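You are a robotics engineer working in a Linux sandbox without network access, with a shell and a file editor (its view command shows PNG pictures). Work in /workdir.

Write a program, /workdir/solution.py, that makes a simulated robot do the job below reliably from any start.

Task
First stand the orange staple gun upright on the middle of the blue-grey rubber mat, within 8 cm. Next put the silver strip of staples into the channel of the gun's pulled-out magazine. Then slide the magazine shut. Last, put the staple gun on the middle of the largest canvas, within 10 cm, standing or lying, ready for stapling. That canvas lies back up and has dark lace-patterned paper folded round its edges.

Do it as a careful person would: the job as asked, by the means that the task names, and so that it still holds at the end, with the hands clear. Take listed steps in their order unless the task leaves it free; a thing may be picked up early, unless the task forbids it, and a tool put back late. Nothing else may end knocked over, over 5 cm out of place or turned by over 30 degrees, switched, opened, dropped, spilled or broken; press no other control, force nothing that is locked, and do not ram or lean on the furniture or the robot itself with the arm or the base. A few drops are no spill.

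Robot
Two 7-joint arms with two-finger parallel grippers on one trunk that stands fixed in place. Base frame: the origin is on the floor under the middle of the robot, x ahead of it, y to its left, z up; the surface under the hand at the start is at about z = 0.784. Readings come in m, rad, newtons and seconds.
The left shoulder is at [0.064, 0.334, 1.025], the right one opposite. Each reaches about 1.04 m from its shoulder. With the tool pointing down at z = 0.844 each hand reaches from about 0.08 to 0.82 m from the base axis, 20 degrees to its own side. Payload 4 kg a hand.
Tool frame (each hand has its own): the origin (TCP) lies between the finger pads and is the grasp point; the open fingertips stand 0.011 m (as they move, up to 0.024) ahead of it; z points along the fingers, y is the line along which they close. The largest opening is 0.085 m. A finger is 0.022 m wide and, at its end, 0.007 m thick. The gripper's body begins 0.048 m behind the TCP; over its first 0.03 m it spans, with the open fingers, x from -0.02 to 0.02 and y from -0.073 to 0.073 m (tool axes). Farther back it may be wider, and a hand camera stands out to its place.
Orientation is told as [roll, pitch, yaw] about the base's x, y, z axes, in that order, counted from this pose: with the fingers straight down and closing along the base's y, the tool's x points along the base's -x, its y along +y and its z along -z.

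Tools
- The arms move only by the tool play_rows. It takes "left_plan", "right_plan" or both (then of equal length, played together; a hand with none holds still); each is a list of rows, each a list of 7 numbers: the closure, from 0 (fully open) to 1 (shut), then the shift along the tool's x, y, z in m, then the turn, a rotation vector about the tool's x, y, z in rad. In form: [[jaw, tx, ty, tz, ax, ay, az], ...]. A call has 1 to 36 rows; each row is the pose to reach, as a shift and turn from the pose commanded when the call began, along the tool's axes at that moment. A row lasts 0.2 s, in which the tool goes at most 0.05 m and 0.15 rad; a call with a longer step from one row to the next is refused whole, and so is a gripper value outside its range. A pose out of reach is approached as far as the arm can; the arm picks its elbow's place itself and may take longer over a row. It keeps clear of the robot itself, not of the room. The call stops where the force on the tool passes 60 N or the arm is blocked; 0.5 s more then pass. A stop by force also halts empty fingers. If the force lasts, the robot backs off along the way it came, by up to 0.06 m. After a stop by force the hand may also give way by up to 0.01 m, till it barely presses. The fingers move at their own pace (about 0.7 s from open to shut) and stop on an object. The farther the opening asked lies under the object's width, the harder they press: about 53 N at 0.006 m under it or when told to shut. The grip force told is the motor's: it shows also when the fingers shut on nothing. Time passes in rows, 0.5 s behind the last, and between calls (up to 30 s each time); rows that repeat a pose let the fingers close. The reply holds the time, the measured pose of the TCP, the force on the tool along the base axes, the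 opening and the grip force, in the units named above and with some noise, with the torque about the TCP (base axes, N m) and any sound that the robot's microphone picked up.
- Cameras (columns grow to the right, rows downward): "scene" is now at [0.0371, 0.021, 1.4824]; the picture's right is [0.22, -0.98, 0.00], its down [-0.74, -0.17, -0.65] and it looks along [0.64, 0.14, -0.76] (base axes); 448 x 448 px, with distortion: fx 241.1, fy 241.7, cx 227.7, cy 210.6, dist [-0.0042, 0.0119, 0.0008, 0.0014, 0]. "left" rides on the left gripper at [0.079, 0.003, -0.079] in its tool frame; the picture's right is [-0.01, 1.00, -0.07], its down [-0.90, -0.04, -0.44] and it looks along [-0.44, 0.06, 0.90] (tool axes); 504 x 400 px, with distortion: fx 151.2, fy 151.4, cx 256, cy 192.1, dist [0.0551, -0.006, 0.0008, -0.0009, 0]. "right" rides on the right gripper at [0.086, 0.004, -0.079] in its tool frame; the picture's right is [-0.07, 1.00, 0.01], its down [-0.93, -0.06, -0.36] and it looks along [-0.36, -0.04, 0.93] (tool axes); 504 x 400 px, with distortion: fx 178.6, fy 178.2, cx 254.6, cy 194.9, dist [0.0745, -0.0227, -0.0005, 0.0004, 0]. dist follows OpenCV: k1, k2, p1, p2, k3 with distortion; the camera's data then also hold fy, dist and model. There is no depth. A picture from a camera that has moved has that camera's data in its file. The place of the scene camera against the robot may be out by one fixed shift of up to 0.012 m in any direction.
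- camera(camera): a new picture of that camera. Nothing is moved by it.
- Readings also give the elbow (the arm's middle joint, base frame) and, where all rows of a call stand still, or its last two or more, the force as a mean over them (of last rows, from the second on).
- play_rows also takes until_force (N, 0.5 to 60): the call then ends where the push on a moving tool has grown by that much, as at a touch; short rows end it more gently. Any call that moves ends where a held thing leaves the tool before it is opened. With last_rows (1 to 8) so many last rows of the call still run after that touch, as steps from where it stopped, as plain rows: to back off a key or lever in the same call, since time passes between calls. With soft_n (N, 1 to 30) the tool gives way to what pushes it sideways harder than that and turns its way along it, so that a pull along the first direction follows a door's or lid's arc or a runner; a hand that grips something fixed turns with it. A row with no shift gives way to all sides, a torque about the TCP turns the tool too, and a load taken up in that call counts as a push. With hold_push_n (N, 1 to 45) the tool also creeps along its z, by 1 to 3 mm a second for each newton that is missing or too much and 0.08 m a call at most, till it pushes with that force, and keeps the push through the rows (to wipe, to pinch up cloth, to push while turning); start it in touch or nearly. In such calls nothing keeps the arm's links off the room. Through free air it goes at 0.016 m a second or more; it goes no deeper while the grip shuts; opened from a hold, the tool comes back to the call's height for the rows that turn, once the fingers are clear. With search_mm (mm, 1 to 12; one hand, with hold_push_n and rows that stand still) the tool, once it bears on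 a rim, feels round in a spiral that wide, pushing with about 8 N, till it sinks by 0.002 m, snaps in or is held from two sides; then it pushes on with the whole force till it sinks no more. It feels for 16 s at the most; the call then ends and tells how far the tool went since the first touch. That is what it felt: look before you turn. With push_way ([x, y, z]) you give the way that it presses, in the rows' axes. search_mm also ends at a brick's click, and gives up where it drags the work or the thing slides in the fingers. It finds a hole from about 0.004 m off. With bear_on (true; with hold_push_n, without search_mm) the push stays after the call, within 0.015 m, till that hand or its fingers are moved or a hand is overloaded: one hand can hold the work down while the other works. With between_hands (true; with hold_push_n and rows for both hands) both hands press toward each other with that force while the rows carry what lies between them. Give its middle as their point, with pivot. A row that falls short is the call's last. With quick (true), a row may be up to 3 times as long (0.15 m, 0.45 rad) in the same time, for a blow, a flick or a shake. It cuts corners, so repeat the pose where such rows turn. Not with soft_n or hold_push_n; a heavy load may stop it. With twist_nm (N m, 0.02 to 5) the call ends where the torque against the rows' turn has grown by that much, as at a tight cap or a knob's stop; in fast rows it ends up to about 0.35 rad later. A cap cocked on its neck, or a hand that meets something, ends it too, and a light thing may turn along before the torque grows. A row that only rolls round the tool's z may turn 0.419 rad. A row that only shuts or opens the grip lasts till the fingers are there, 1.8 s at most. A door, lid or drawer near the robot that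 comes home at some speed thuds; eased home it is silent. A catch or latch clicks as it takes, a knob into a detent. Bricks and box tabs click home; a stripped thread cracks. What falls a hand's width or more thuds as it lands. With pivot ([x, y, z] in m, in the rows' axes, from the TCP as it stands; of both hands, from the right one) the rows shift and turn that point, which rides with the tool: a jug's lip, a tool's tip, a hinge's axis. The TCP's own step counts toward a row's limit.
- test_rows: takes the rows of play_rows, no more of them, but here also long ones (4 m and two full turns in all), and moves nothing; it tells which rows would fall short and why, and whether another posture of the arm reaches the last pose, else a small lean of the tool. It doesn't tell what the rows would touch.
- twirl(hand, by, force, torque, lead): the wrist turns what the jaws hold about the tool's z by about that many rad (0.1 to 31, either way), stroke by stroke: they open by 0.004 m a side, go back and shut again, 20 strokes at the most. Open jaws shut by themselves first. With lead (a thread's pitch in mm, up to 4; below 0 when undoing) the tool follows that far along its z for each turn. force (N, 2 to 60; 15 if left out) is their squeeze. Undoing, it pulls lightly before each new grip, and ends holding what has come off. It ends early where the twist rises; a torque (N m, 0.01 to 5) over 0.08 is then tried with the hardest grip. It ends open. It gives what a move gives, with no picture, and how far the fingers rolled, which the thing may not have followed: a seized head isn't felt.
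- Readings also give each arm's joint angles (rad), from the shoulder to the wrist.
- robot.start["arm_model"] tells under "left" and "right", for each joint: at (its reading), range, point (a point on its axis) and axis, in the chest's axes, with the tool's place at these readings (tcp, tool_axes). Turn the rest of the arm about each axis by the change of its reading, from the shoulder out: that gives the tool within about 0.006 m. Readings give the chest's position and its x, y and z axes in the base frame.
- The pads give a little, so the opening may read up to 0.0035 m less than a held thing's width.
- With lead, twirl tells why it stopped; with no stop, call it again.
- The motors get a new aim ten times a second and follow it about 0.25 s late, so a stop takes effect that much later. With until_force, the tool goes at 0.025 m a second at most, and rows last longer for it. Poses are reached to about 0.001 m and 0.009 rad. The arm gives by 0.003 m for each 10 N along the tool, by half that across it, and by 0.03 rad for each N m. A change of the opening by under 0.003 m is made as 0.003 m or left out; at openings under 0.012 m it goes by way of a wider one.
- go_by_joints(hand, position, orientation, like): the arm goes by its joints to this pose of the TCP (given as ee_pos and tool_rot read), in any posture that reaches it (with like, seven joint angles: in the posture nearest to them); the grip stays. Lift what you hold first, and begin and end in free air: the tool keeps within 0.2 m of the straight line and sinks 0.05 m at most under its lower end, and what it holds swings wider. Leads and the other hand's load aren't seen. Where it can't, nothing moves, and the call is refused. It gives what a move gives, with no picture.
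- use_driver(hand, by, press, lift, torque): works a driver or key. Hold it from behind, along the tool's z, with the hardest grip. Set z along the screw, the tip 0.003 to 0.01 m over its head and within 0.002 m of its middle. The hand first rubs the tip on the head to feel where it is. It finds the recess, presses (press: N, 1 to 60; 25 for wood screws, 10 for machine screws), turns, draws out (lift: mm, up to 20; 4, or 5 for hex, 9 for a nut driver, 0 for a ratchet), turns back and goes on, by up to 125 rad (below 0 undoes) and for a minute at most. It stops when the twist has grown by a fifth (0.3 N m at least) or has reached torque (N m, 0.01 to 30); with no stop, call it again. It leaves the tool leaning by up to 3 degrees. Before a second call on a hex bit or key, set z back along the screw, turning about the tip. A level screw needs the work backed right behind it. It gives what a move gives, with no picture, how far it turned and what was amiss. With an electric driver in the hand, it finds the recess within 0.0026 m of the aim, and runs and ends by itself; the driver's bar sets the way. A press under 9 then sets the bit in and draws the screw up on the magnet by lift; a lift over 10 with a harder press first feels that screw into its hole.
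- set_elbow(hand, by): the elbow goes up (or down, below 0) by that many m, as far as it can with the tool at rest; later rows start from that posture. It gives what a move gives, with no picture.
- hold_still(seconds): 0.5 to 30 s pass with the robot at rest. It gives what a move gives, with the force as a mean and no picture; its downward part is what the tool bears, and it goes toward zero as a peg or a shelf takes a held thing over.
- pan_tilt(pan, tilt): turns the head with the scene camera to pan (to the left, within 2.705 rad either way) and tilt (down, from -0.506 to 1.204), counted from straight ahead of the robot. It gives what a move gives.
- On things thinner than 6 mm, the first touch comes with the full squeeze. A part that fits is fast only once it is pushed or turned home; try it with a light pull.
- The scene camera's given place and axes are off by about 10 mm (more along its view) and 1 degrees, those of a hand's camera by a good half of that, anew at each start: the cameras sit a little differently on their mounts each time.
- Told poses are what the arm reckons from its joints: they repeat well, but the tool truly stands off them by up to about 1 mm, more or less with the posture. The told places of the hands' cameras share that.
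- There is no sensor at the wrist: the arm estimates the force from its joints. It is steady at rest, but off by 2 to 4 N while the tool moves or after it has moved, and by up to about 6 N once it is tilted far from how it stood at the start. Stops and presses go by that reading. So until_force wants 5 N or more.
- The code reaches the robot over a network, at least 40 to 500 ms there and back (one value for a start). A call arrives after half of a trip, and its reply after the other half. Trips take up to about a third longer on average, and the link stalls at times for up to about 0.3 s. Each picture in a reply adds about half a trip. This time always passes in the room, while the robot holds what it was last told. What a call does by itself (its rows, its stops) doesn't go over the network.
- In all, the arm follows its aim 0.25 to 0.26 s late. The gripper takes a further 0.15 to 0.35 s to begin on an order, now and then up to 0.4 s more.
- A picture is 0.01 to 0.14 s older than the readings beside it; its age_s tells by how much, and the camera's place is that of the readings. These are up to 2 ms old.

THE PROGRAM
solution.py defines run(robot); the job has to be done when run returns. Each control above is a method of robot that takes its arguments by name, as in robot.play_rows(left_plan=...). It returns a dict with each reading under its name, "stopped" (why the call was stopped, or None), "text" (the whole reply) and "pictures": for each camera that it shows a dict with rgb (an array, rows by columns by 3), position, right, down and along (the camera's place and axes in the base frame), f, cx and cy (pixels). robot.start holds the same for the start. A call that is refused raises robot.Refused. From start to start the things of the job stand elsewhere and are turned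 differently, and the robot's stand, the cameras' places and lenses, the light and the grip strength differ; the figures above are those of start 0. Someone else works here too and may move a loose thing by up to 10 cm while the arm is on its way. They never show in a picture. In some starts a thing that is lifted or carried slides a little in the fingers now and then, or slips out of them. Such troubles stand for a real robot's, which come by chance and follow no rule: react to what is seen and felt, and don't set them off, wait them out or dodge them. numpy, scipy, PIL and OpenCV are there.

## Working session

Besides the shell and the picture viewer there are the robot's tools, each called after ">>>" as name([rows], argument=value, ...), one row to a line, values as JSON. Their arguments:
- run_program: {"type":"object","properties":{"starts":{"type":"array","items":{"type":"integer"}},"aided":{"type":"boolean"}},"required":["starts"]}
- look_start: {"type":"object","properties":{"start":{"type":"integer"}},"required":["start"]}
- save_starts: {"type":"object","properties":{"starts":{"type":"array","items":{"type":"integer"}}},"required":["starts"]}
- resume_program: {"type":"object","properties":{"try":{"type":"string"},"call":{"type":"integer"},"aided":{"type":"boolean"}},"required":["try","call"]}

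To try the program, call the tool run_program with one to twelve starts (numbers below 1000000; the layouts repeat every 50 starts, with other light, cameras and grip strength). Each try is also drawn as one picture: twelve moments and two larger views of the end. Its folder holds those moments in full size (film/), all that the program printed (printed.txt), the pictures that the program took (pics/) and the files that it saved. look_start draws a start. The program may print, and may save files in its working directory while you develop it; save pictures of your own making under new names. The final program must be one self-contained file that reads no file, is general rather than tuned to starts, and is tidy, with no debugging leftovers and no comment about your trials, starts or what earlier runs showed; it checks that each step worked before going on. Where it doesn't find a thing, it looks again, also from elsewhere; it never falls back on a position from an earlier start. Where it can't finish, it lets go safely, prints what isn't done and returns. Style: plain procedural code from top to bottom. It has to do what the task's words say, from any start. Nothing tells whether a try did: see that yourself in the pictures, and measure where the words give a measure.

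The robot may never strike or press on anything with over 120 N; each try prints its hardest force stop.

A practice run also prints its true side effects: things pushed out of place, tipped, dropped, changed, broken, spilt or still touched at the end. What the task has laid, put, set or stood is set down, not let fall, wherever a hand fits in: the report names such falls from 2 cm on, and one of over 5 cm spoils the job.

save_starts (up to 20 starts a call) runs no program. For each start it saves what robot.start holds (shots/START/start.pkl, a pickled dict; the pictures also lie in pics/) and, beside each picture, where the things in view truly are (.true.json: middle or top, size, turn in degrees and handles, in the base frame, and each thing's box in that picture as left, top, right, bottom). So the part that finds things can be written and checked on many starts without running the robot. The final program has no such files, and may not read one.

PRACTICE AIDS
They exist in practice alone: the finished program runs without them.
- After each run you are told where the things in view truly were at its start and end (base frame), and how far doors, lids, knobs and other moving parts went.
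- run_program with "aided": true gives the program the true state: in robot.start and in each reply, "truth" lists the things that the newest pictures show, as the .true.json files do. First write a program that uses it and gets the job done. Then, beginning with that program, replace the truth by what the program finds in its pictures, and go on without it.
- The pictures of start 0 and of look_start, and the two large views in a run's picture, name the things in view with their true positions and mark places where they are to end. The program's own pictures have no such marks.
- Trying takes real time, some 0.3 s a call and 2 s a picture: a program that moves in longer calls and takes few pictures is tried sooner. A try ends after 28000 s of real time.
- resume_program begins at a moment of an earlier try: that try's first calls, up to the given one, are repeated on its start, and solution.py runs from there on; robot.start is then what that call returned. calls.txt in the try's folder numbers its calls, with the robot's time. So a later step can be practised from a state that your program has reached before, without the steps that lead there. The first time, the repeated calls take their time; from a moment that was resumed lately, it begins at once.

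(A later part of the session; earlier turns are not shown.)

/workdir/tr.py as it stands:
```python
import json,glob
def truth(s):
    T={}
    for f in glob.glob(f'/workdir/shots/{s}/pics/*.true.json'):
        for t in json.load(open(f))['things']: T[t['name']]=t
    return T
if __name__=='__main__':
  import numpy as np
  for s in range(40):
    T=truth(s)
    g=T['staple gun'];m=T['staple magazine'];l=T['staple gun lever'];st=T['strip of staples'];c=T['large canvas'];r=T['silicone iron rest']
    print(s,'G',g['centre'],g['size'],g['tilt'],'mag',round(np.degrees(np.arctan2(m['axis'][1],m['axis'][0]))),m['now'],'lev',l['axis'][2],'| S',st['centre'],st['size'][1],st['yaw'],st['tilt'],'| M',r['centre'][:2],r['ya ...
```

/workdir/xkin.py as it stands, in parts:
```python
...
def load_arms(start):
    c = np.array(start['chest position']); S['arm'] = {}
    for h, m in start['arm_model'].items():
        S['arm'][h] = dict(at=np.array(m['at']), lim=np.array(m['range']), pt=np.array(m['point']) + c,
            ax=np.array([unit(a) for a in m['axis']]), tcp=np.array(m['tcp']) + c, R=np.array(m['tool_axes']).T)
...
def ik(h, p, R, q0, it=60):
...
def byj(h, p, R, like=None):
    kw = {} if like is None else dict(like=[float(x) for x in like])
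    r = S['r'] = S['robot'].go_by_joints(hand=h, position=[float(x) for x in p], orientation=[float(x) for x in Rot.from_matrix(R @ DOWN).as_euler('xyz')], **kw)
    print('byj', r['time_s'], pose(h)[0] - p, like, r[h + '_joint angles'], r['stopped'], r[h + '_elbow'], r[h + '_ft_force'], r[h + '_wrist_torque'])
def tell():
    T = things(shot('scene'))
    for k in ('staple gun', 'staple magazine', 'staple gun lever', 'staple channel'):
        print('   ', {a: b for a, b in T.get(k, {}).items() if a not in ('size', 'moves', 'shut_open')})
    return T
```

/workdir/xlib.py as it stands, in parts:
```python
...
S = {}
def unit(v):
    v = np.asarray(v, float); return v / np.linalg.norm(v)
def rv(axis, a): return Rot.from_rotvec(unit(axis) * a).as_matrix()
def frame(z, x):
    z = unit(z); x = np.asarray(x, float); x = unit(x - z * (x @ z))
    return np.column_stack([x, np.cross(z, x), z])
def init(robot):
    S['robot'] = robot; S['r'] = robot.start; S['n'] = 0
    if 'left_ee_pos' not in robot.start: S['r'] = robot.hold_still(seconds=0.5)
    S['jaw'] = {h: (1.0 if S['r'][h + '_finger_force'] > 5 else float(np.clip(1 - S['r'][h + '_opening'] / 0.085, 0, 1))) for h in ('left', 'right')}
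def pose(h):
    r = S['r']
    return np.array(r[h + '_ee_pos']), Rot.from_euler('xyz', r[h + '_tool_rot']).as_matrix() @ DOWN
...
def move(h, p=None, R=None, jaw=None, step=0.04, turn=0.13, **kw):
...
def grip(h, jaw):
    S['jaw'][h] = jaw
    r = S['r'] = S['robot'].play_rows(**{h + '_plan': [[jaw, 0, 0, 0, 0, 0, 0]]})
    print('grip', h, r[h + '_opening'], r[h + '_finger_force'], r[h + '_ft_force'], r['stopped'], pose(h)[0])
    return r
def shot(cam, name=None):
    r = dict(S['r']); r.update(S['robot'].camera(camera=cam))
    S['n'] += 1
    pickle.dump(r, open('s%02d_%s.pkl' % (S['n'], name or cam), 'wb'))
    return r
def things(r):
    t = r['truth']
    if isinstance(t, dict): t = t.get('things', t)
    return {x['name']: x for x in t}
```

>>> resume_program(try="006_start0", call=93, aided=true)

```text
start 0: the program ran to its end; ended at 154 s after 110 calls; force stops 0; side effects: staple gun is still touched; picture: runs/007_start0/film.png
truly, at the start (base frame, m): staple gun middle [0.549, -0.161, 0.797], turned -153.0 degrees; iron rest top [0.451, 0.163, 0.789], turned -80.0 degrees; strip of staples middle [0.337, 0.401, 0.787], turned 62.0 degrees; staple channel top [0.478, -0.022, 0.797], turned -153.0 degrees; staple magazine middle [0.481, -0.004, 0.797], slid to 0.095 (shut 0.0, open 0.095); large canvas middle [0.913, 0.179, 0.792], turned -82.0 degrees; silicone iron rest middle [0.451, 0.163, 0.786], turned -80.0 degrees; staple gun lever middle [0.625, -0.148, 0.797], turned to -0.0 degrees (shut 0.0, open 27.0); staple lifter middle [0.596, 0.562, 0.795], turned -4.0 degrees; staple box middle [0.505, 0.656, 0.793], turned -32.0 degrees; claw hammer middle [0.694, 0.469, 0.798], turned 11.0 degrees
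truly, at the end (base frame, m): staple gun middle [0.918, 0.157, 0.846], turned 54.0 degrees; iron rest top [0.452, 0.161, 0.789], turned -80.0 degrees; strip of staples middle [0.87, 0.182, 0.794], turned -126.0 degrees; staple channel top [0.871, 0.18, 0.79], turned 54.0 degrees; staple magazine middle [0.858, 0.191, 0.795], slid to 0.0 (shut 0.0, open 0.095); large canvas middle [0.913, 0.179, 0.792], turned -82.0 degrees; staple gun lever middle [0.921, 0.171, 0.921], turned to -0.0 degrees (shut 0.0, open 27.0); black lace paper middle [0.916, 0.178, 0.788], its own corners [[0.744, 0.292, 0.8], [0.791, 0.009, 0.806], [1.086, 0.048, 0.784], [1.046, 0.333, 0.802]], 86% lying open; staple lifter middle [0.596, 0.562, 0.795], turned -4.0 degrees; staple box middle [0.505, 0.656, 0.793], turned -32.0 degrees; glue bottle middle [1.139, 0.37, 0.87], turned -118.0 degrees; brush water glass middle [1.229, 0.217, 0.829], turned -98.0 degrees; paste dish middle [1.168, -0.031, 0.798], turned -43.0 degrees; claw hammer middle [0.694, 0.469, 0.798], turned 11.0 degrees; spring clamp middle [1.043, 0.478, 0.796], turned -44.0 degrees; lid middle [1.244, 0.062, 0.857], turned -36.0 degrees
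truly, parts that move: staple magazine slides from 0 (shut) to 95 (open) mm: 95 at the start, 0 to 95 on the way, 0 at the end; staple gun lever turns from 0 (shut) to 27 (open) degrees: -0 at the start, -0 to -0 on the way, -0 at the end
29, -1.089]
[0.1709, 0.0261, 1.2189]
move right t 138.7 [0.6311 0.1656 0.9307] err [-0.0009  0.0005 -0.0002] 0.0044 F [-1.1, -3.0, -4.7] T [0.0, 0.65, 0.57] open 0.0257 52.4  None [1.196, 1.103, 0.384, 1.717, -0.73, -1.079, -1.164]
[0.2032, 0.0181, 1.2128]
move right t 140.2 [0.6772 0.1646 0.9309] err [ 0.     -0.0012 -0.0002] 0.0033 F [0.8, -2.1, -5.3] T [0.06, 0.48, 0.46] open 0.0257 52.4  None [1.084, 1.119, 0.393, 1.651, -0.539, -1.044, -1.241]
[0.2432, 0.0019, 1.2072]
move right t 141.7 [0.7224 0.1679 0.9315] err [0.0001 0.0015 0.0002] 0.0046 F [-0.6, -2.6, -5.4] T [-0.15, 0.46, 0.5] open 0.0257 52.9  None [0.984, 1.148, 0.401, 1.545, -0.386, -0.995, -1.299]
[0.2779, -0.0132, 1.1949]
move right t 143.2 [0.7683 0.1664 0.931 ] err [ 0.0008 -0.0006 -0.0005] 0.0058 F [0.7, -2.8, -4.9] T [-0.09, 0.52, 0.62] open 0.0257 53.1  None [0.878, 1.18, 0.401, 1.419, -0.22, -0.932, -1.386]
[0.3139, -0.034, 1.1831]
move right t 145.2 [0.8128 0.1675 0.9335] err [ 0.0001 -0.0002  0.0019] 0.004 F [0.5, -1.4, -5.9] T [-0.06, 0.42, 0.45] open 0.0257 53.0  None [0.773, 1.223, 0.384, 1.26, -0.058, -0.867, -1.456]
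[0.3481, -0.0569, 1.1659]
move right t 147.7 [0.8562 0.1678 0.9146] err [-0.0016 -0.0005 -0.0172] 0.0229 F [1.9, -2.1, -4.1] T [-0.19, 0.56, 0.63] open 0.0257 53.7  None [0.672, 1.309, 0.374, 1.054, 0.119, -0.777, -1.581]
[0.3821, -0.0811, 1.132]
move right t 149.7 [0.8962 0.1648 0.8711] err [-0.0068 -0.0042 -0.0609] 0.0618 F [1.3, -2.2, -1.3] T [-0.32, 0.48, 0.57] open 0.0251 52.9 stopped in row 4 (right hand): the arm was blocked; the commanded pose None [0.567, 1.45, 0.349, 0.777, 0.318, -0.675, -1.73]
[0.416, -0.1102, 1.073]
time_s: 153.4
left_ee_pos: [0.3499, 0.4994, 0.9998]
left_tool_rot: [0.0, 0.0, -1.461]
left_ft_force: [-0.7, 2.2, 2.0]
left_mean force: [-0.52, 2.34, 2.06]
left_wrist_torque: [-0.4, -0.01, 0.08]
left_opening: 0.0853
left_finger_force: 0.1
left_joint angles: [-0.021, 0.124, 0.578, 1.902, -0.073, 1.136, -1.054]
left_elbow: [0.115, 0.3382, 1.442]
right_ee_pos: [0.8962, 0.1648, 0.8711]
right_tool_rot: [-1.497, 0.431, 2.309]
right_ft_force: [1.2, -2.1, -1.8]
right_mean force: [1.26, -2.03, -1.77]
right_wrist_torque: [-0.34, 0.52, 0.61]
right_opening: 0.0251
right_finger_force: 52.7
right_joint angles: [0.567, 1.45, 0.349, 0.778, 0.318, -0.675, -1.728]
right_elbow: [0.416, -0.1102, 1.073]
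chest position: [-0.0001, -0.0001, 1.0249]
chest axes: [[1.0, 0.0, -0.0001], [0.0, 1.0, 0.0], [0.0001, 0.0, 1.0]]
head pan, tilt: [0.223, 0.859]
stops so far: 1
```

```bash
cd /workdir; head -22 runs/007_start0/printed.txt | cut -c1-260
```

```text
(0.35, -0.09) -60:ok -45:ok -30:ok -15:body 0:ok 15:: joint 4, 6 at its end  30:: joint 4 at its end (1  45:: joint 4, 6 at its end  60:: joint 4 at its end (1  75:: joint 4, 6 at its end * 90:: joint 4, 6 at its end *
(0.35, -0.01) -60:ok -45:ok -30:ok -15:ok 0:body 15:ok 30:: joint 4, 6 at its end  45:: joint 4, 6 at its end  60:: joint 4, 6 at its end  75:: joint 4, 6 at its end * 90:: joint 4, 6 at its end *
(0.38, -0.06) -60:ok -45:ok -30:ok -15:ok 0:ok 15:: joint 4, 6 at its end  30:: joint 4 at its end (1  45:: joint 4, 6 at its end  60:: joint 4, 6 at its end  75:: joint 4, 6 at its end * 90:: joint 4, 6 at its end *
(0.4, -0.04) -60:ok -45:ok -30:ok -15:ok 0:ok 15:ok 30:: joint 4 at its end (1  45:: joint 4, 6 at its end  60:: joint 4, 6 at its end  75:: joint 4, 6 at its end * 90:: joint 4, 6 at its end *
(0.37, 0.03) -60:body* -45:body -30:ok -15:ok 0:ok 15:ok 30:: joint 4, 6 at its end  45:: joint 4, 6 at its end  60:: joint 4, 6 at its end  75:: joint 4, 6 at its end * 90:: joint 4, 6 at its end *
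(0.377, 0.17) -60:body -45:: the arm would meet the -30:body -15:body 0:ok 15:ok 30:ok 45:ok 60:ok 75:ok 90:ok
(0.39, 0.09) -60:body -45:body -30:body -15:ok 0:ok 15:ok 30:ok 45:: joint 4, 6 at its end * 60:: joint 4, 6 at its end * 75:body* 90:ok
(0.45, -0.03) -60:ok -45:ok -30:ok -15:ok 0:ok 15:ok 30:: joint 4, 6 at its end  45:: joint 4, 6 at its end  60:: joint 4, 6 at its end * 75:: joint 4, 6 at its end * 90:ok
(0.53, -0.12) -60:ok -45:ok -30:ok -15:ok 0:ok 15:: joint 4, 6 at its end  30:: joint 4, 6 at its end  45:: joint 4, 6 at its end * 60:: joint 4, 6 at its end * 75:body* 90:ok
move right t 134.4 [0.4971 0.1633 0.9301] err [ 0.0006  0.0001 -0.0003] 0.0079 F [0.9, -2.5, -6.0] T [0.0, 0.29, 0.48] open 0.0257 52.6  None [1.466, 1.075, 0.279, 1.777, -1.246, -1.232, -0.927]
[0.1041, 0.038, 1.223]
move right t 135.7 [0.541  0.1641 0.9305] err [-0.0006  0.0003 -0.0001] 0.0074 F [1.3, -1.8, -5.4] T [-0.12, 0.34, 0.56] open 0.0257 52.9  None [1.379, 1.075, 0.318, 1.791, -1.061, -1.176, -1.025]
[0.1361, 0.0331, 1.223]
move right t 137.2 [0.5875 0.1642 0.9315] err [ 0.0007 -0.0002  0.0008] 0.006 F [-0.1, -1.5, -5.9] T [0.07, 0.31, 0.35] open 0.0257 52.7  None [1.283, 1.086, 0.346, 1.761, -0.899, -1.129, -1.089]
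[0.1709, 0.0261, 1.2189]
move right t 138.7 [0.6311 0.1656 0.9307] err [-0.0009  0.0005 -0.0002] 0.0044 F [-1.1, -3.0, -4.7] T [0.0, 0.65, 0.57] open 0.0257 52.4  None [1.196, 1.103, 0.384, 1.717, -0.73, -1.079, -1.164]
[0.2032, 0.0181, 1.2128]
move right t 140.2 [0.6772 0.1646 0.9309] err [ 0.     -0.0012 -0.0002] 0.0033 F [0.8, -2.1, -5.3] T [0.06, 0.48, 0.46] open 0.0257 52.4  None [1.084, 1.119, 0.393, 1.651, -0.539, -1.044, -1.241]
[0.2432, 0.0019, 1.2072]
move right t 141.7 [0.7224 0.1679 0.9315] err [0.0001 0.0015 0.0002] 0.0046 F [-0.6, -2.6, -5.4] T [-0.15, 0.46, 0.5] open 0.0257 52.9  None [0.984, 1.148, 0.401, 1.545, -0.386, -0.995, -1.299]
[0.2779, -0.0132, 1.1949]
move right t 143.2 [0.7683 0.1664 0.931 ] err [ 0.0008 -0.0006 -0.0005] 0.0058 F [0.7, -2.8, -4.9] T [-0.09, 0.52, 0.62] open 0.0257 53.1  None [0.878, 1.18, 0.401, 1.419, -0.22, -0.932, -1.386]
```

```bash
cd /workdir; python3 - <<'E'
s=open('/workdir/xkin.py').read()
i=s.index('def tell')
s=s[:i]+'''def tell(pic=False):
    T = things(shot('scene') if pic else S['r'])
    g, m, l = T.get('staple gun', {}), T.get('staple magazine', {}), T.get('staple gun lever', {})
    print('    gun', g.get('centre'), g.get('tilt'), 'U', m.get('axis'), 'W', l.get('axis'), 'mag', m.get('now'), [x for x in S['r']['text'].split('\\n') if 'heard' in x])
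    return T
'''
open('/workdir/xkin.py','w').write(s)
E
cat > x5.py <<'E'
def rel(h, d, **kw):
    R = pose(h)[1]; d = R.T @ d; n = int(np.ceil(np.linalg.norm(d) / 0.005))
    r = S['r'] = S['robot'].play_rows(**{h + '_plan': [[S['jaw'][h], *map(float, d * k / n), 0, 0, 0] for k in range(1, n + 1)]}, **kw)
    print('rel', pose(h)[0], r[h + '_ft_force'], r['right_ft_force'], r['stopped'])
def run(robot):
    init(robot); W = np.array([0, 0, 1.])
    T = tell(True); U = unit(T['staple magazine']['axis']); o = np.array(T['staple gun']['centre']); o[2] = 0.789
    p, Rs = pose('right')
    move('right', p + [0, 0, 0.1], Rs)
    move('right', o - 0.2 * U + [0, 0, 0.2], frame(-W, U))
    a = np.radians(22); R = frame(np.cos(a) * U - np.sin(a) * W, W); g = o - 0.068 * U + 0.065 * W
    move('right', g - 0.09 * R[:, 2], R, jaw=0.35); shot('right')
    move('right', g, R, until_force=10); grip('right', 1.0); shot('right'); tell(True)
    a = np.radians(22); L = frame(-np.cos(a) * W - np.sin(a) * U, U)
    edge = 0.024 * L[:, 2] - 0.011 * L[:, 0]
    move('left', o + 0.225 * U + 0.08 * W - edge, L, jaw=1.0)
    move('left', o + 0.225 * U + 0.014 * W - edge, L); shot('left')
    rel('left', -0.07 * U); tell()
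    for k in range(14):
        rel('left', -0.006 * U); tell()
        if 'click' in S['r']['text']: break
    shot('left'); shot('right'); tell(True)
    rel('left', 0.05 * U); tell()
    move('left', o + 0.18 * U + 0.08 * W, L, jaw=0); shot('left')
    move('left', [0.35, 0.5, 1.0], frame(-W, U))
    p, _ = pose('right'); move('right', p + [0, 0, 0.05], R); tell()
    cv = np.array([0.913, 0.179, 0.792]); d = unit([0.849, 0.513, 0]); sh = np.array([0.064, -0.334, p[2] + 0.05])
    R = rv(W, np.arctan2(d[1], d[0]) - np.arctan2(U[1], U[0])) @ R
    move('right', sh + 0.75 * d, R, step=0.02); tell(True); shot('right'); print(S['r']['right_elbow'])
    S['r'] = robot.set_elbow(hand='right', by=-0.3); print(S['r']['right_elbow'], S['r']['right_joint angles'], S['r']['stopped'])
    for r in (0.85, 0.88, 0.9, 0.92, 0.94, 0.96, 0.98):
        move('right', sh + r * d, R, step=0.015); print(r, S['r']['right_elbow']); tell()
        if pose('right')[0][2] < sh[2] - 0.008: break
    shot('right'); tell(True)
E
cat xlib.py xkin.py x5.py > solution.py
```

```text
(no output)
```

>>> resume_program(try="006_start0", call=67, aided=true)

```text
start 0: the program ran to its end; ended at 140 s after 39 calls; force stops 0; side effects: staple gun is still touched; picture: runs/008_start0/film.png
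truly, at the start (base frame, m): staple gun middle [0.549, -0.161, 0.797], turned -153.0 degrees; iron rest top [0.451, 0.163, 0.789], turned -80.0 degrees; strip of staples middle [0.337, 0.401, 0.787], turned 62.0 degrees; staple channel top [0.478, -0.022, 0.797], turned -153.0 degrees; staple magazine middle [0.481, -0.004, 0.797], slid to 0.095 (shut 0.0, open 0.095); large canvas middle [0.913, 0.179, 0.792], turned -82.0 degrees; silicone iron rest middle [0.451, 0.163, 0.786], turned -80.0 degrees; staple gun lever middle [0.625, -0.148, 0.797], turned to -0.0 degrees (shut 0.0, open 27.0); staple lifter middle [0.596, 0.562, 0.795], turned -4.0 degrees; staple box middle [0.505, 0.656, 0.793], turned -32.0 degrees; claw hammer middle [0.694, 0.469, 0.798], turned 11.0 degrees
truly, at the end (base frame, m): staple gun middle [0.939, 0.195, 0.861], turned -59.0 degrees; iron rest top [0.451, 0.163, 0.789], turned -80.0 degrees; staple channel top [0.981, 0.221, 0.803], turned -59.0 degrees; staple magazine middle [0.995, 0.23, 0.807], slid to 0.0 (shut 0.0, open 0.095); large canvas middle [0.913, 0.179, 0.792], turned -82.0 degrees; black lace paper middle [0.915, 0.178, 0.788], its own corners [[0.744, 0.293, 0.8], [0.792, 0.009, 0.805], [1.085, 0.048, 0.784], [1.046, 0.334, 0.802]], 86% lying open; staple gun lever middle [0.947, 0.199, 0.938], turned to -0.0 degrees (shut 0.0, open 27.0); staple lifter middle [0.596, 0.562, 0.795], turned -4.0 degrees; staple box middle [0.505, 0.656, 0.793], turned -32.0 degrees; glue bottle middle [1.139, 0.37, 0.87], turned -118.0 degrees; claw hammer middle [0.694, 0.469, 0.798], turned 11.0 degrees; paste dish middle [1.168, -0.031, 0.798], turned -43.0 degrees; brush water glass middle [1.229, 0.217, 0.829], turned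 -98.0 degrees; spring clamp middle [1.043, 0.478, 0.796], turned -44.0 degrees; pine offcut middle [0.511, 0.768, 0.793], turned -6.0 degrees; lid middle [1.244, 0.062, 0.857], turned -36.0 degrees
truly, parts that move: staple magazine slides from 0 (shut) to 95 (open) mm: 95 at the start, 0 to 95 on the way, 0 at the end; staple gun lever turns from 0 (shut) to 27 (open) degrees: -0 at the start, -0 to -0 on the way, -0 at the end
0276 52.1  None [-0.396, 1.614, -1.581, 1.772, 1.009, 0.518, 0.667]
    gun [0.464, 0.155, 0.896] 2 U [-0.12, 0.99, -0.03] W [-0.99, -0.12, -0.01] mag 0.0 []
move right t 125.9 [0.706  0.0533 0.9029] err [ 0.0001 -0.0006 -0.0012] 0.0251 F [-0.1, -0.9, -3.5] T [-0.39, 0.75, 0.25] open 0.0276 53.0  None [0.227, 0.932, -0.463, 1.787, -0.159, -0.728, 0.445]
    gun [0.764, 0.089, 0.897] 1 U [0.86, 0.52, -0.01] W [-0.52, 0.86, 0.02] mag 0.0 []
[0.389, -0.2601, 1.2781]
[0.4712, -0.407, 0.976] [-0.157, 1.702, -1.655, 1.777, -0.36, -1.148, 1.868] None
move right t 132.7 [0.7914 0.1057 0.9039] err [-0.0001  0.0001 -0.0002] 0.005 F [0.6, -1.9, -5.3] T [-0.13, 0.58, 0.38] open 0.0276 52.8  None [-0.016, 1.662, -1.66, 1.382, -0.454, -0.918, 1.991]
0.85 [0.4788, -0.3489, 0.9931]
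    gun [0.85, 0.141, 0.898] 1 U [0.85, 0.52, -0.01] W [-0.52, 0.85, 0.0] mag 0.0 []
move right t 134.1 [0.8173 0.1209 0.9038] err [ 0.0001 -0.0002 -0.0003] 0.005 F [1.0, -1.7, -5.9] T [-0.16, 0.77, 0.3] open 0.0276 52.8  None [0.037, 1.656, -1.665, 1.246, -0.489, -0.843, 2.042]
0.88 [0.48, -0.3269, 0.995]
    gun [0.876, 0.156, 0.898] 1 U [0.85, 0.52, -0.01] W [-0.52, 0.85, 0.0] mag 0.0 []
move right t 135.2 [0.8343 0.1309 0.9041] err [ 0.     -0.0005  0.    ] 0.0075 F [0.2, -1.6, -5.5] T [-0.37, 0.41, 0.4] open 0.0276 52.6  None [0.072, 1.649, -1.653, 1.157, -0.494, -0.785, 2.053]
0.9 [0.4801, -0.3121, 0.9982]
    gun [0.893, 0.166, 0.899] 0 U [0.85, 0.52, 0.0] W [-0.52, 0.85, 0.0] mag 0.0 []
move right t 136.5 [0.8513 0.1421 0.904 ] err [-0.0001  0.0003 -0.0001] 0.0027 F [0.4, -2.6, -5.5] T [-0.13, 0.49, 0.42] open 0.0276 52.1  None [0.117, 1.639, -1.653, 1.047, -0.543, -0.733, 2.1]
0.92 [0.479, -0.2931, 1.0019]
    gun [0.91, 0.177, 0.899] 0 U [0.86, 0.52, -0.01] W [-0.52, 0.86, 0.0] mag 0.0 []
move right t 137.8 [0.8679 0.1529 0.9046] err [-0.0006  0.0008  0.0005] 0.003 F [0.6, -1.7, -5.4] T [-0.07, 0.5, 0.53] open 0.0276 52.8  None [0.164, 1.63, -1.651, 0.93, -0.595, -0.677, 2.159]
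0.94 [0.477, -0.2731, 1.0061]
    gun [0.927, 0.188, 0.899] 1 U [0.86, 0.52, -0.01] W [-0.52, 0.86, 0.0] mag 0.0 []
move right t 138.9 [0.8835 0.1613 0.8853] err [-0.0022 -0.0012 -0.0188] 0.0238 F [1.7, -1.0, -4.6] T [-0.16, 0.81, 0.23] open 0.0276 52.5  None [0.215, 1.641, -1.635, 0.801, -0.665, -0.607, 2.225]
0.96 [0.4731, -0.253, 1.002]
    gun [0.942, 0.196, 0.878] 2 U [0.86, 0.52, -0.03] W [-0.52, 0.86, 0.01] mag 0.0 []
    gun [0.939, 0.195, 0.861] 2 U [0.85, 0.52, -0.04] W [-0.52, 0.86, 0.01] mag 0.0 []
```

```bash
cd /workdir; head -40 runs/008_start0/printed.txt | cut -c1-240; ls runs/008_start0/pics/*.png | xargs -n1 basename | tr '\n' ' '
```

```text
    gun [0.465, 0.155, 0.849] 0 U [-0.11, 0.99, 0.0] W [-0.99, -0.11, 0.0] mag 0.095 []
move right t 85.5 [0.3717 0.1543 0.9812] err [-0.0002 -0.0003  0.0006] 0.002 F [0.4, -1.5, -0.1] T [0.06, 0.24, 0.28] open 0.0431 0.0  None [1.606, 0.934, 0.07, 1.836, -1.494, -1.478, -0.764]
move right t 91.5 [ 0.4879 -0.0435  0.9887] err [ 0.0008  0.0003 -0.0003] 0.0066 F [0.2, 1.4, -0.3] T [-0.46, 0.15, -0.08] open 0.0431 0.0  None [-0.005, 0.904, -1.361, 1.297, 0.871, 1.58, 0.459]
move right t 94.2 [0.4824 0.004  0.8876] err [ 0.0007 -0.0005 -0.0001] 0.0081 F [0.9, -1.0, 0.0] T [-0.27, 0.39, 0.29] open 0.0552 0.0  None [-0.59, 1.723, -1.634, 1.805, 0.956, 0.668, 0.827]
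move right t 98.8 [0.4726 0.0878 0.854 ] err [ 0.0001  0.0004 -0.    ] 0.0051 F [1.5, -0.5, 0.5] T [-0.31, 0.43, 0.4] open 0.0552 0.0  None [-0.407, 1.719, -1.518, 1.765, 1.035, 0.473, 0.752]
grip right 0.0276 52.5 [1.5, -0.6, 0.6] None [0.4726 0.0874 0.854 ]
    gun [0.465, 0.155, 0.849] 0 U [-0.11, 0.99, 0.0] W [-0.99, -0.11, 0.0] mag 0.095 []
move left t 102.6 [0.4393 0.3982 0.8877] err [0.0013 0.0005 0.0006] 0.0082 F [-3.3, 1.0, -0.6] T [-0.3, -0.42, 0.21] open 0.0 37.8  None [-0.34, 0.473, 0.176, 1.901, -0.524, 1.004, -0.834]
move left t 103.7 [0.4365 0.3979 0.8205] err [-0.0015  0.0002 -0.0006] 0.0072 F [-2.5, 0.6, 1.5] T [0.04, -0.47, 0.07] open 0.0 38.7  None [-0.365, 0.599, 0.141, 1.974, -0.604, 0.822, -0.724]
rel [0.445  0.3283 0.8208] [-0.7, 2.0, 0.4] [3.5, -1.3, 0.8] None
    gun [0.466, 0.155, 0.849] 0 U [-0.11, 0.99, 0.0] W [-0.99, -0.11, 0.0] mag 0.0466 []
rel [0.4454 0.3226 0.8206] [-0.5, 2.5, 0.2] [4.5, 0.2, 1.5] None
    gun [0.466, 0.155, 0.849] 0 U [-0.11, 0.99, 0.0] W [-0.99, -0.11, 0.0] mag 0.0406 []
rel [0.446  0.3166 0.8207] [-2.2, 3.0, 1.1] [3.4, -1.4, 1.1] None
    gun [0.466, 0.155, 0.849] 0 U [-0.11, 0.99, 0.0] W [-0.99, -0.11, 0.0] mag 0.0347 []
rel [0.4473 0.3103 0.8207] [-1.9, 4.0, 1.9] [3.1, -2.5, 0.9] None
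    gun [0.466, 0.155, 0.849] 0 U [-0.11, 0.99, 0.0] W [-0.99, -0.11, 0.0] mag 0.0284 []
rel [0.4475 0.3044 0.8208] [-1.8, 2.2, 2.4] [3.3, -1.6, 1.2] None
    gun [0.466, 0.155, 0.849] 0 U [-0.11, 0.99, 0.0] W [-0.99, -0.11, 0.0] mag 0.0224 []
rel [0.4489 0.2986 0.8207] [-2.2, 2.3, 1.5] [2.8, -2.1, 1.2] None
    gun [0.466, 0.155, 0.849] 0 U [-0.11, 0.99, 0.0] W [-0.99, -0.11, 0.0] mag 0.0164 []
rel [0.4494 0.2923 0.8207] [-2.2, 2.8, 0.1] [3.1, -2.1, 1.0] None
    gun [0.466, 0.155, 0.849] 0 U [-0.11, 0.99, 0.0] W [-0.99, -0.11, 0.0] mag 0.0 ['heard: click']
    gun [0.466, 0.155, 0.849] 0 U [-0.11, 0.99, 0.0] W [-0.99, -0.11, 0.0] mag 0.0 ['heard: click']
rel [0.4443 0.3423 0.8211] [0.9, -1.4, 1.3] [4.5, -2.6, 0.8] None
    gun [0.466, 0.155, 0.849] 0 U [-0.11, 0.99, 0.0] W [-0.99, -0.11, 0.0] mag 0.0 []
move left t 119.3 [0.4439 0.3341 0.8686] err [-0.0012  0.0002 -0.0004] 0.0068 F [-1.6, 2.8, 0.4] T [-0.25, -0.27, -0.11] open 0.0676 0.0  None [-0.208, 0.468, 0.145, 1.997, -0.593, 0.862, -0.908]
move left t 121.5 [0.3495 0.5003 1.0005] err [-0.0005  0.0003  0.0005] 0.0092 F [0.9, 1.6, -0.2] T [-0.28, 0.15, 0.03] open 0.0853 0.0  None [-0.209, 0.124, 0.375, 1.888, -0.056, 1.145, -1.082]
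move right t 122.8 [0.4718 0.088  0.9037] err [-0.001   0.0001 -0.0004] 0.0207 F [1.4, -0.9, -5.6] T [-0.54, 0.29, 0.34] open 0.0276 52.1  None [-0.396, 1.614, -1.581, 1.772, 1.009, 0.518, 0.667]
    gun [0.464, 0.155, 0.896] 2 U [-0.12, 0.99, -0.03] W [-0.99, -0.12, -0.01] mag 0.0 []
move right t 125.9 [0.706  0.0533 0.9029] err [ 0.0001 -0.0006 -0.0012] 0.0251 F [-0.1, -0.9, -3.5] T [-0.39, 0.75, 0.25] open 0.0276 53.0  None [0.227, 0.932, -0.463, 1.787, -0.159, -0.728, 0.445]
    gun [0.764, 0.089, 0.897] 1 U [0.86, 0.52, -0.01] W [-0.52, 0.86, 0.02] mag 0.0 []
[0.389, -0.2601, 1.2781]
[0.4712, -0.407, 0.976] [-0.157, 1.702, -1.655, 1.777, -0.36, -1.148, 1.868] None
move right t 132.7 [0.7914 0.1057 0.9039] err [-0.0001  0.0001 -0.0002] 0.005 F [0.6, -1.9, -5.3] T [-0.13, 0.58, 0.38] open 0.0276 52.8  None [-0.016, 1.662, -1.66, 1.382, -0.454, -0.918, 1.991]
0.85 [0.4788, -0.3489, 0.9931]
    gun [0.85, 0.141, 0.898] 1 U [0.85, 0.52, -0.01] W [-0.52, 0.85, 0.0] mag 0.0 []
move right t 134.1 [0.8173 0.1209 0.9038] err [ 0.0001 -0.0002 -0.0003] 0.005 F [1.0, -1.7, -5.9] T [-0.16, 0.77, 0.3] open 0.0276 52.8  None [0.037, 1.656, -1.665, 1.246, -0.489, -0.843, 2.042]
0.88 [0.48, -0.3269, 0.995]
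    gun [0.876, 0.156, 0.898] 1 U [0.85, 0.52, -0.01] W [-0.52, 0.85, 0.0] mag 0.0 []
083_scene.png 088_right.png 092_right.png 093_scene.png 096_left.png 106_left.png 107_right.png 108_scene.png 111_left.png 116_scene.png 117_right.png 126_right.png 127_scene.png 
```

```bash
cd /workdir; cat > x6.py <<'E'
Z = np.array([0, 0, 1.])
def head(a): return np.array([np.cos(np.radians(a)), np.sin(np.radians(a)), 0])
def view(h, at, dist, az, tilt, name):
    x = head(az); t = np.radians(tilt)
    R = frame(-np.cos(t) * Z + np.sin(t) * x, x)
    p = np.array(at) - R @ (np.array([0.08, 0, -0.078]) + dist * unit([-0.14, 0, 1]))
    move(h, p, R); return shot(h, name)
def gun_true():
    S['r'] = S['robot'].hold_still(seconds=0.5); T = things(S['r'])
    U = unit(T['staple magazine']['axis']); W = unit(T['staple gun lever']['axis']); V = unit(np.cross(U, W))
    return np.array(T['staple gun']['centre']) - 0.0595 * V, U, V, np.cross(V, U)
def rel(h, d, **kw):
    R = pose(h)[1]; d = R.T @ d; n = int(np.ceil(np.linalg.norm(d) / 0.005))
    r = S['r'] = S['robot'].play_rows(**{h + '_plan': [[S['jaw'][h], *map(float, d * k / n), 0, 0, 0] for k in range(1, n + 1)]}, **kw)
    print('rel', pose(h)[0], r[h + '_ft_force'], r['right_ft_force'], r['stopped'])
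def inhand(h='right'):
    p, R = pose(h)
    if h == 'right':
        o, U, V, W = gun_true(); print('  INHAND', R.T @ (o - p), R.T @ U, R.T @ V, S['r'][h + '_opening'])
    else:
        s = things(S['r']).get('strip of staples'); print('  INHAND strip', s and (R.T @ (s['centre'] - p), s['tilt']), S['r'][h + '_opening'])
    if S['r'][h + '_opening'] < 0.005:
        print('LOST'); S['robot'].hold_still(seconds=1); shot(h, 'lost'); tell(True); raise StopIteration
def job(robot):
    init(robot); load_arms(robot.start); pickle.dump(robot.start, open('start.pkl', 'wb'))
    T = things(robot.start); tz = T['iron rest']['top'][2] - 0.006
    g = np.array(T['staple gun']['centre']); cv = np.array(T['large canvas']['centre'])
    R = frame(-Z, head(0))
    p = np.array([0.38, 0.34, 1.02]); byj('left', p, R, ik('left', p, R, [0, .4, 0, 1.6, 0, 1.2, 0]))
    p = np.array([0.42, -0.34, 1.02]); byj('right', p, R, ik('right', p, R, [0, .4, 0, 1.6, 0, 1.2, 0]))
    S['r'] = robot.pan_tilt(pan=0, tilt=0.9); shot('scene', 'scene')
    view('left', [0.45, 0.17, 0.784], 0.25, -80, 0, 'L'); view('left', [0.36, 0.28, 0.784], 0.25, 0, -15, 'L'); view('left', [0.58, 0.25, 0.784], 0.25, 0, 25, 'L')
    view('left', [0.45, 0.2, 0.784], 0.25, 90, -15, 'L'); view('left', [0.42, 0.38, 0.784], 0.25, 90, 20, 'L')
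    move('left', [0.35, 0.5, 1.0], frame(-Z, head(90)))
    view('right', cv, 0.38, 15, 35, 'C')
    c = g * [1, 1, 0] + [-0.03, 0.02, 0.784]
    view('right', c, 0.24, 80, 0, 'R'); view('right', c, 0.24, 0, 25, 'R'); view('right', c, 0.22, 0, -15, 'R'); view('right', c, 0.22, -80, 15, 'R')
    for k in range(3):
        o, U, V, W = gun_true(); a = np.radians(25)
        R = frame(-W, -(np.cos(a) * U - np.sin(a) * V)); p = o + 0.008 * U + 0.090 * V + 0.013 * W
        move('right', p + 0.045 * W, R, jaw=0.48); shot('right', 'pregrasp')
        if np.linalg.norm(gun_true()[0] - o) < 0.004: break
        print('GUN MOVED')
    move('right', p, R, until_force=10); grip('right', 1.0); inhand()
    move('right', p + [0, 0, 0.04], R, step=0.02); inhand()
    move('right', p + [0, 0, 0.085], rv(U, -np.pi / 4) @ R); inhand()
    Rs = np.column_stack([head(90), Z, head(180)]) @ np.column_stack([U, V, W]).T @ R
    m = np.array(things(S['r'])['iron rest']['top']); m[0] = max(m[0], 0.39)
    move('right', [0.55, max(-0.1, m[1] - 0.1), tz + 0.135], Rs); inhand()
    q = m + [-0.013, 0.008, 0.09]
    move('right', q + 0.025 * Z, Rs); shot('right', 'held'); inhand()
    move('right', q - 0.01 * Z, Rs, until_force=7, step=0.003); inhand()
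    grip('right', 0.48); p = pose('right')[0] - 0.05 * Rs[:, 2]
    move('right', p, Rs, step=0.02); shot('right', 'stood'); tell()
    move('right', p + 0.1 * Z, Rs)
    o, U, V, W = gun_true()
    move('right', o - 0.2 * U + [0.03, 0, 0.2], frame(-Z, U)); T = tell(True)
    s0 = None
    for k in range(3):
        s = T['strip of staples']; d = head(s['yaw'] + 90); s = np.array(s['centre'])
        if s0 is not None and np.linalg.norm(s - s0) < 0.003: break
        if s0 is not None: print('STRIP MOVED')
        if d @ head(60) < 0: d = -d
        L = frame(-Z, d); s0 = s
        move('left', s + 0.1 * Z - 0.04 * d, L, jaw=0.68); shot('left', 'strip1')
        move('left', s + 0.045 * Z, L); shot('left', 'strip2'); S['r'] = robot.hold_still(seconds=0.5); T = things(S['r'])
    move('left', s + 0.01 * Z, L, step=0.002, until_force=6); p = pose('left')[0]
    move('left', p + 0.003 * Z, L); grip('left', 1.0); inhand('left')
    move('left', p + 0.04 * Z, L, step=0.02); inhand('left')
    o, U, V, W = gun_true(); c = np.array(things(S['r'])['staple channel']['top']) + 0.006 * U; L = frame(-Z, U)
    move('left', c + 0.09 * U + 0.058 * Z, L, step=0.03); inhand('left')
    move('left', c + 0.058 * Z, L, step=0.02); shot('left', 'ch1'); inhand('left')
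    c = np.array(things(S['r'])['staple channel']['top']) + 0.006 * U
    move('left', c + 0.042 * Z, L); move('left', c + 0.042 * Z, L); shot('left', 'ch2'); inhand('left')
    move('left', c + 0.02 * Z, L, step=0.001, until_force=5); shot('left', 'ch3'); inhand('left')
    grip('left', 0.76); move('left', c + 0.07 * Z, L, jaw=0.5); print(things(shot('left', 'ch4'))['strip of staples'])
    o, U, V, W = gun_true()
    a = np.radians(22); R = frame(np.cos(a) * U - np.sin(a) * Z, Z); g = o - 0.068 * U + 0.065 * Z
    move('right', g - 0.09 * R[:, 2], R, jaw=0.35); shot('right', 'nose1')
    move('right', g, R, until_force=10); grip('right', 1.0); shot('right', 'nose2'); inhand()
    L = frame(-np.cos(a) * Z - np.sin(a) * U, U); edge = 0.024 * L[:, 2] - 0.011 * L[:, 0]
    move('left', o + 0.22 * U + 0.05 * Z - edge, L, jaw=1.0); move('left', o + 0.22 * U + 0.014 * Z - edge, L)
    rel('left', -0.09 * U); tell()
    for k in range(10):
        rel('left', -0.004 * U); tell()
        if 'click' in S['r']['text']: break
    rel('left', 0.03 * U)
    move('left', o + 0.17 * U + 0.06 * Z, L, jaw=0.3); shot('left', 'shut')
    move('left', [0.35, 0.5, 1.0], frame(-Z, U))
    p, _ = pose('right'); move('right', p + 0.04 * Z, R, step=0.02); inhand()
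    sh = np.array([0.064, -0.334, p[2] + 0.04]); d = (cv - sh) * [1, 1, 0]; r = min(0.925, np.linalg.norm(d) - 0.068); d = unit(d)
    R = rv(Z, np.arctan2(d[1], d[0]) - np.arctan2(U[1], U[0])) @ R
    move('right', sh + min(r, 0.75) * d, R, step=0.02); inhand()
    S['r'] = robot.set_elbow(hand='right', by=1.02 - S['r']['right_elbow'][2]); print(S['r']['right_elbow'])
    move('right', sh + r * d, R, step=0.015); shot('right', 'over'); inhand()
    move('right', sh + r * d - 0.06 * Z, R, step=0.003, until_force=7); inhand()
    grip('right', 0.35); move('right', pose('right')[0] - 0.08 * R[:, 2], R, step=0.02); shot('right', 'done'); tell(True)
def run(robot):
    try: job(robot)
    except StopIteration: pass
    print(' ' * 2600)
E
cat xlib.py xkin.py x6.py > solution.py; python3 - <<'E'
from tr import *
import numpy as np
for s in range(40):
    T=truth(s); m=np.array(T['iron rest']['top'][:2]); st=np.array(T['strip of staples']['centre'][:2]); h=T.get('claw hammer'); c=np.array(T['large canvas']['centre'][:2])
    a=np.radians(h['yaw']); e=np.array(h['centre'][:2])-0.16*np.array([np.cos(a),np.sin(a)])
    print(s,'strip',(st-m).round(2),'hammer',(e-m).round(2),'r %.2f'%np.linalg.norm(c-[0.064,-0.334]),end=' | ' if s%2==0 else '\n')
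E
```

```text
0 strip [-0.11  0.24] hammer [0.09 0.28] r 0.99 | Traceback (most recent call last):
  File "<stdin>", line 5, in <module>
TypeError: 'NoneType' object is not subscriptable
```

>>> run_program(starts=[1,2,3,4,5,6], aided=true)

```text
start 1: the program ran to its end; ended at 133 s after 85 calls; force stops 0; side effects: none; picture: runs/009_start1/film.png
truly, at the start (base frame, m): staple gun middle [0.515, -0.257, 0.789], turned 162.0 degrees; iron rest top [0.398, -0.001, 0.779], turned -98.0 degrees; strip of staples middle [0.652, 0.203, 0.778], turned -178.0 degrees; staple channel top [0.464, -0.109, 0.792], turned 162.0 degrees; staple magazine middle [0.469, -0.092, 0.792], slid to 0.0949 (shut 0.0, open 0.095); large canvas middle [0.91, 0.03, 0.782], turned 86.0 degrees; staple gun lever middle [0.592, -0.254, 0.787], turned to -0.0 degrees (shut 0.0, open 27.0); silicone iron rest middle [0.398, -0.001, 0.777], turned -98.0 degrees
truly, at the end (base frame, m): staple gun middle [0.398, -0.003, 0.839], turned 0.0 degrees; iron rest top [0.398, -0.001, 0.779], turned -98.0 degrees; strip of staples middle [0.399, 0.151, 0.787], turned 180.0 degrees; staple channel top [0.399, 0.143, 0.783], turned 0.0 degrees; staple magazine middle [0.4, 0.16, 0.788], slid to 0.095 (shut 0.0, open 0.095); large canvas middle [0.91, 0.03, 0.782], turned 86.0 degrees; staple gun lever middle [0.398, 0.003, 0.916], turned to -0.0 degrees (shut 0.0, open 27.0); silicone iron rest middle [0.398, -0.001, 0.777], turned -98.0 degrees; staple lifter middle [0.651, 0.453, 0.785], turned -8.0 degrees
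truly, parts that move: staple magazine slides from 0 (shut) to 95 (open) mm: 94.9 at the start, 94.9 to 95 on the way, 95 at the end; staple gun lever turns from 0 (shut) to 27 (open) degrees: -0 at the start, -0 to -0 on the way, -0 at the end

start 2: the program ran to its end; ended at 143 s after 81 calls; force stops 0; side effects: none; picture: runs/009_start2/film.png
truly, at the start (base frame, m): staple gun middle [0.522, -0.202, 0.788], turned 166.0 degrees; iron rest top [0.438, 0.076, 0.779], turned 139.0 degrees; strip of staples middle [0.466, 0.299, 0.777], turned -24.0 degrees; staple channel top [0.466, -0.056, 0.791], turned 166.0 degrees; staple magazine middle [0.47, -0.039, 0.791], slid to 0.0948 (shut 0.0, open 0.095); large canvas middle [0.936, 0.154, 0.782], turned 177.0 degrees; silicone iron rest middle [0.438, 0.076, 0.776], turned 139.0 degrees; staple gun lever middle [0.599, -0.196, 0.786], turned to -0.0 degrees (shut 0.0, open 27.0); staple lifter middle [0.63, 0.503, 0.784], turned -2.0 degrees; claw hammer middle [0.704, 0.385, 0.787], turned 7.0 degrees
truly, at the end (base frame, m): staple gun middle [0.438, 0.072, 0.839], turned 0.0 degrees; iron rest top [0.438, 0.076, 0.779], turned 139.0 degrees; strip of staples middle [0.437, 0.228, 0.786], turned -1.0 degrees; staple channel top [0.438, 0.218, 0.782], turned 0.0 degrees; staple magazine middle [0.438, 0.235, 0.787], slid to 0.0949 (shut 0.0, open 0.095); large canvas middle [0.936, 0.154, 0.782], turned 177.0 degrees; staple gun lever middle [0.438, 0.078, 0.915], turned to -0.0 degrees (shut 0.0, open 27.0); silicone iron rest middle [0.438, 0.076, 0.776], turned 139.0 degrees; staple lifter middle [0.63, 0.503, 0.784], turned -2.0 degrees; claw hammer middle [0.704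, 0.385, 0.787], turned 7.0 degrees; staple box middle [0.565, 0.61, 0.783], turned -114.0 degrees
truly, parts that move: staple magazine slides from 0 (shut) to 95 (open) mm: 94.8 at the start, 94.3 to 95 on the way, 94.9 at the end; staple gun lever turns from 0 (shut) to 27 (open) degrees: -0 at the start, -0 to -0 on the way, -0 at the end

start 3: the program ran to its end; ended at 128 s after 81 calls; force stops 0; side effects: none; picture: runs/009_start3/film.png
truly, at the start (base frame, m): staple gun middle [0.504, -0.235, 0.803], turned 163.0 degrees; iron rest top [0.414, -0.015, 0.791], turned -6.0 degrees; strip of staples middle [0.32, 0.171, 0.79], turned -49.0 degrees; staple channel top [0.441, -0.092, 0.81], turned 163.0 degrees; staple magazine middle [0.445, -0.075, 0.81], slid to 0.095 (shut 0.0, open 0.095); large canvas middle [0.748, -0.145, 0.794], turned 7.0 degrees; silicone iron rest middle [0.414, -0.015, 0.789], turned -6.0 degrees; staple gun lever middle [0.581, -0.226, 0.798], turned to -0.0 degrees (shut 0.0, open 27.0); small canvas middle [0.669, -0.638, 0.795], turned -83.0 degrees; teal dotted cotton middle [0.67, -0.638, 0.786], its own corners [[0.518, -0.517, 0.786], [0.548, -0.786, 0.786], [0.818, -0.757, 0.786], [0.787, -0.488, 0.787]], 100% lying open; black lace paper middle [0.749, -0.143, 0.79], its own corners [[0.633, -0.313, 0.803], [0.918, -0.268, 0.808], [0.881, 0.026, 0.786], [0.595, -0.01, 0.805]], 87% lying open
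truly, at the end (base frame, m): staple gun middle [0.416, -0.025, 0.851], turned 0.0 degrees; iron rest top [0.414, -0.015, 0.791], turned -6.0 degrees; strip of staples middle [0.416, 0.127, 0.799], turned -1.0 degrees; staple channel top [0.416, 0.119, 0.795], turned 0.0 degrees; staple magazine middle [0.416, 0.136, 0.799], slid to 0.0925 (shut 0.0, open 0.095); large canvas middle [0.748, -0.145, 0.794], turned 7.0 degrees; staple gun lever middle [0.416, -0.019, 0.928], turned to -0.0 degrees (shut 0.0, open 27.0); silicone iron rest middle [0.414, -0.015, 0.789], turned -6.0 degrees; staple lifter middle [0.579, 0.475, 0.797], turned 18.0 degrees; claw hammer middle [0.63, 0.361, 0.8], turned 8.0 degrees; black lace paper middle [0.749, -0.143, 0.79], its own corners [[0.633, -0.313, 0.803], [0.918, -0.268, 0.808], [0.881, 0.026, 0.786], [0.595, -0.01, 0.805]], 87% lying open
truly, parts that move: staple magazine slides from 0 (shut) to 95 (open) mm: 95 at the start, 92.5 to 95 on the way, 92.5 at the end; staple gun lever turns from 0 (shut) to 27 (open) degrees: -0 at the start, -0 to -0 on the way, -0 at the end

start 4: the program ran to its end; ended at 120 s after 81 calls; force stops 0; side effects: none; picture: runs/009_start4/film.png
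truly, at the start (base frame, m): staple gun middle [0.508, -0.285, 0.801], turned 165.0 degrees; iron rest top [0.353, -0.088, 0.791], turned 101.0 degrees; strip of staples middle [0.472, 0.324, 0.79], turned 43.0 degrees; staple channel top [0.45, -0.139, 0.804], turned 165.0 degrees; staple magazine middle [0.455, -0.122, 0.804], slid to 0.0948 (shut 0.0, open 0.095); large canvas middle [0.833, 0.012, 0.794], turned -63.0 degrees; silicone iron rest middle [0.353, -0.088, 0.789], turned 101.0 degrees; staple gun lever middle [0.585, -0.278, 0.799], turned to -0.0 degrees (shut 0.0, open 27.0)
truly, at the end (base frame, m): staple gun middle [0.393, -0.096, 0.851], turned -2.0 degrees; iron rest top [0.353, -0.088, 0.791], turned 101.0 degrees; strip of staples middle [0.398, 0.056, 0.801], turned -30.0 degrees; staple channel top [0.397, 0.049, 0.795], turned -2.0 degrees; staple magazine middle [0.398, 0.066, 0.8], slid to 0.0943 (shut 0.0, open 0.095); large canvas middle [0.833, 0.012, 0.794], turned -63.0 degrees; staple gun lever middle [0.393, -0.091, 0.928], turned to -0.0 degrees (shut 0.0, open 27.0); silicone iron rest middle [0.353, -0.088, 0.789], turned 101.0 degrees; staple lifter middle [0.597, 0.425, 0.797], turned -2.0 degrees; black lace paper middle [0.836, 0.011, 0.791], its own corners [[0.636, 0.061, 0.803], [0.776, -0.19, 0.808], [1.039, -0.054, 0.786], [0.907, 0.201, 0.805]], 87% lying open
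truly, parts that move: staple magazine slides from 0 (shut) to 95 (open) mm: 94.8 at the start, 94.3 to 94.9 on the way, 94.3 at the end; staple gun lever turns from 0 (shut) to 27 (open) degrees: -0 at the start, -0 to -0 on the way, -0 at the end

start 5: the program ran to its end; ended at 129 s after 85 calls; force stops 0; side effects: none; picture: runs/009_start5/film.png
truly, at the start (base frame, m): staple gun middle [0.54, -0.257, 0.804], turned 163.0 degrees; iron rest top [0.397, -0.047, 0.795], turned 103.0 degrees; strip of staples middle [0.466, 0.155, 0.793], turned 171.0 degrees; staple channel top [0.488, -0.11, 0.807], turned 163.0 degrees; staple magazine middle [0.493, -0.093, 0.807], slid to 0.0949 (shut 0.0, open 0.095); large canvas middle [0.982, 0.049, 0.798], turned 93.0 degrees; staple gun lever middle [0.617, -0.254, 0.802], turned to -0.0 degrees (shut 0.0, open 27.0); silicone iron rest middle [0.397, -0.047, 0.792], turned 103.0 degrees
truly, at the end (base frame, m): staple gun middle [0.397, -0.05, 0.854], turned 0.0 degrees; iron rest top [0.397, -0.048, 0.795], turned 103.0 degrees; strip of staples middle [0.397, 0.103, 0.802], turned -179.0 degrees; staple channel top [0.397, 0.096, 0.798], turned 0.0 degrees; staple magazine middle [0.397, 0.113, 0.803], slid to 0.0948 (shut 0.0, open 0.095); large canvas middle [0.982, 0.049, 0.798], turned 93.0 degrees; staple gun lever middle [0.397, -0.044, 0.931], turned to -0.0 degrees (shut 0.0, open 27.0); silicone iron rest middle [0.397, -0.048, 0.792], turned 103.0 degrees; staple lifter middle [0.664, 0.456, 0.8], turned -10.0 degrees
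truly, parts that move: staple magazine slides from 0 (shut) to 95 (open) mm: 94.9 at the start, 94.8 to 95 on the way, 94.8 at the end; staple gun lever turns from 0 (shut) to 27 (open) degrees: -0 at the start, -0 to -0 on the way, -0 at the end

start 6: the program ran to its end; ended at 98 s after 64 calls; force stops 0; side effects: none; picture: runs/009_start6/film.png
truly, at the start (base frame, m): staple gun middle [0.579, -0.359, 0.798], turned 166.0 degrees; iron rest top [0.531, -0.123, 0.789], turned 80.0 degrees; strip of staples middle [0.343, 0.308, 0.787], turned 14.0 degrees; staple channel top [0.52, -0.215, 0.801], turned 166.0 degrees; staple magazine middle [0.524, -0.198, 0.801], slid to 0.0949 (shut 0.0, open 0.095); large canvas middle [0.935, -0.032, 0.792], turned -169.0 degrees; silicone iron rest middle [0.531, -0.123, 0.786], turned 80.0 degrees; staple gun lever middle [0.656, -0.352, 0.796], turned to -0.0 degrees (shut 0.0, open 27.0)
truly, at the end (base frame, m): staple gun middle [0.535, -0.128, 0.849], turned -2.0 degrees; iron rest top [0.531, -0.123, 0.789], turned 80.0 degrees; strip of staples middle [0.479, 0.179, 0.787], turned 5.0 degrees; staple channel top [0.54, 0.018, 0.792], turned -2.0 degrees; staple magazine middle [0.541, 0.035, 0.797], slid to 0.0946 (shut 0.0, open 0.095); large canvas middle [0.935, -0.032, 0.792], turned -169.0 degrees; staple gun lever middle [0.535, -0.122, 0.925], turned to -0.0 degrees (shut 0.0, open 27.0); silicone iron rest middle [0.531, -0.123, 0.786], turned 80.0 degrees; staple lifter middle [0.686, 0.362, 0.794], turned 0.0 degrees; staple box middle [0.603, 0.452, 0.793], turned -82.0 degrees; claw hammer middle [0.763, 0.225, 0.798], turned 3.0 degrees; pencil middle [0.876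, 0.395, 0.787], turned -6.0 degrees
truly, parts that move: staple magazine slides from 0 (shut) to 95 (open) mm: 94.9 at the start, 94.5 to 94.9 on the way, 94.6 at the end; staple gun lever turns from 0 (shut) to 27 (open) degrees: -0 at the start, -0 to -0 on the way, -0 at the end
```

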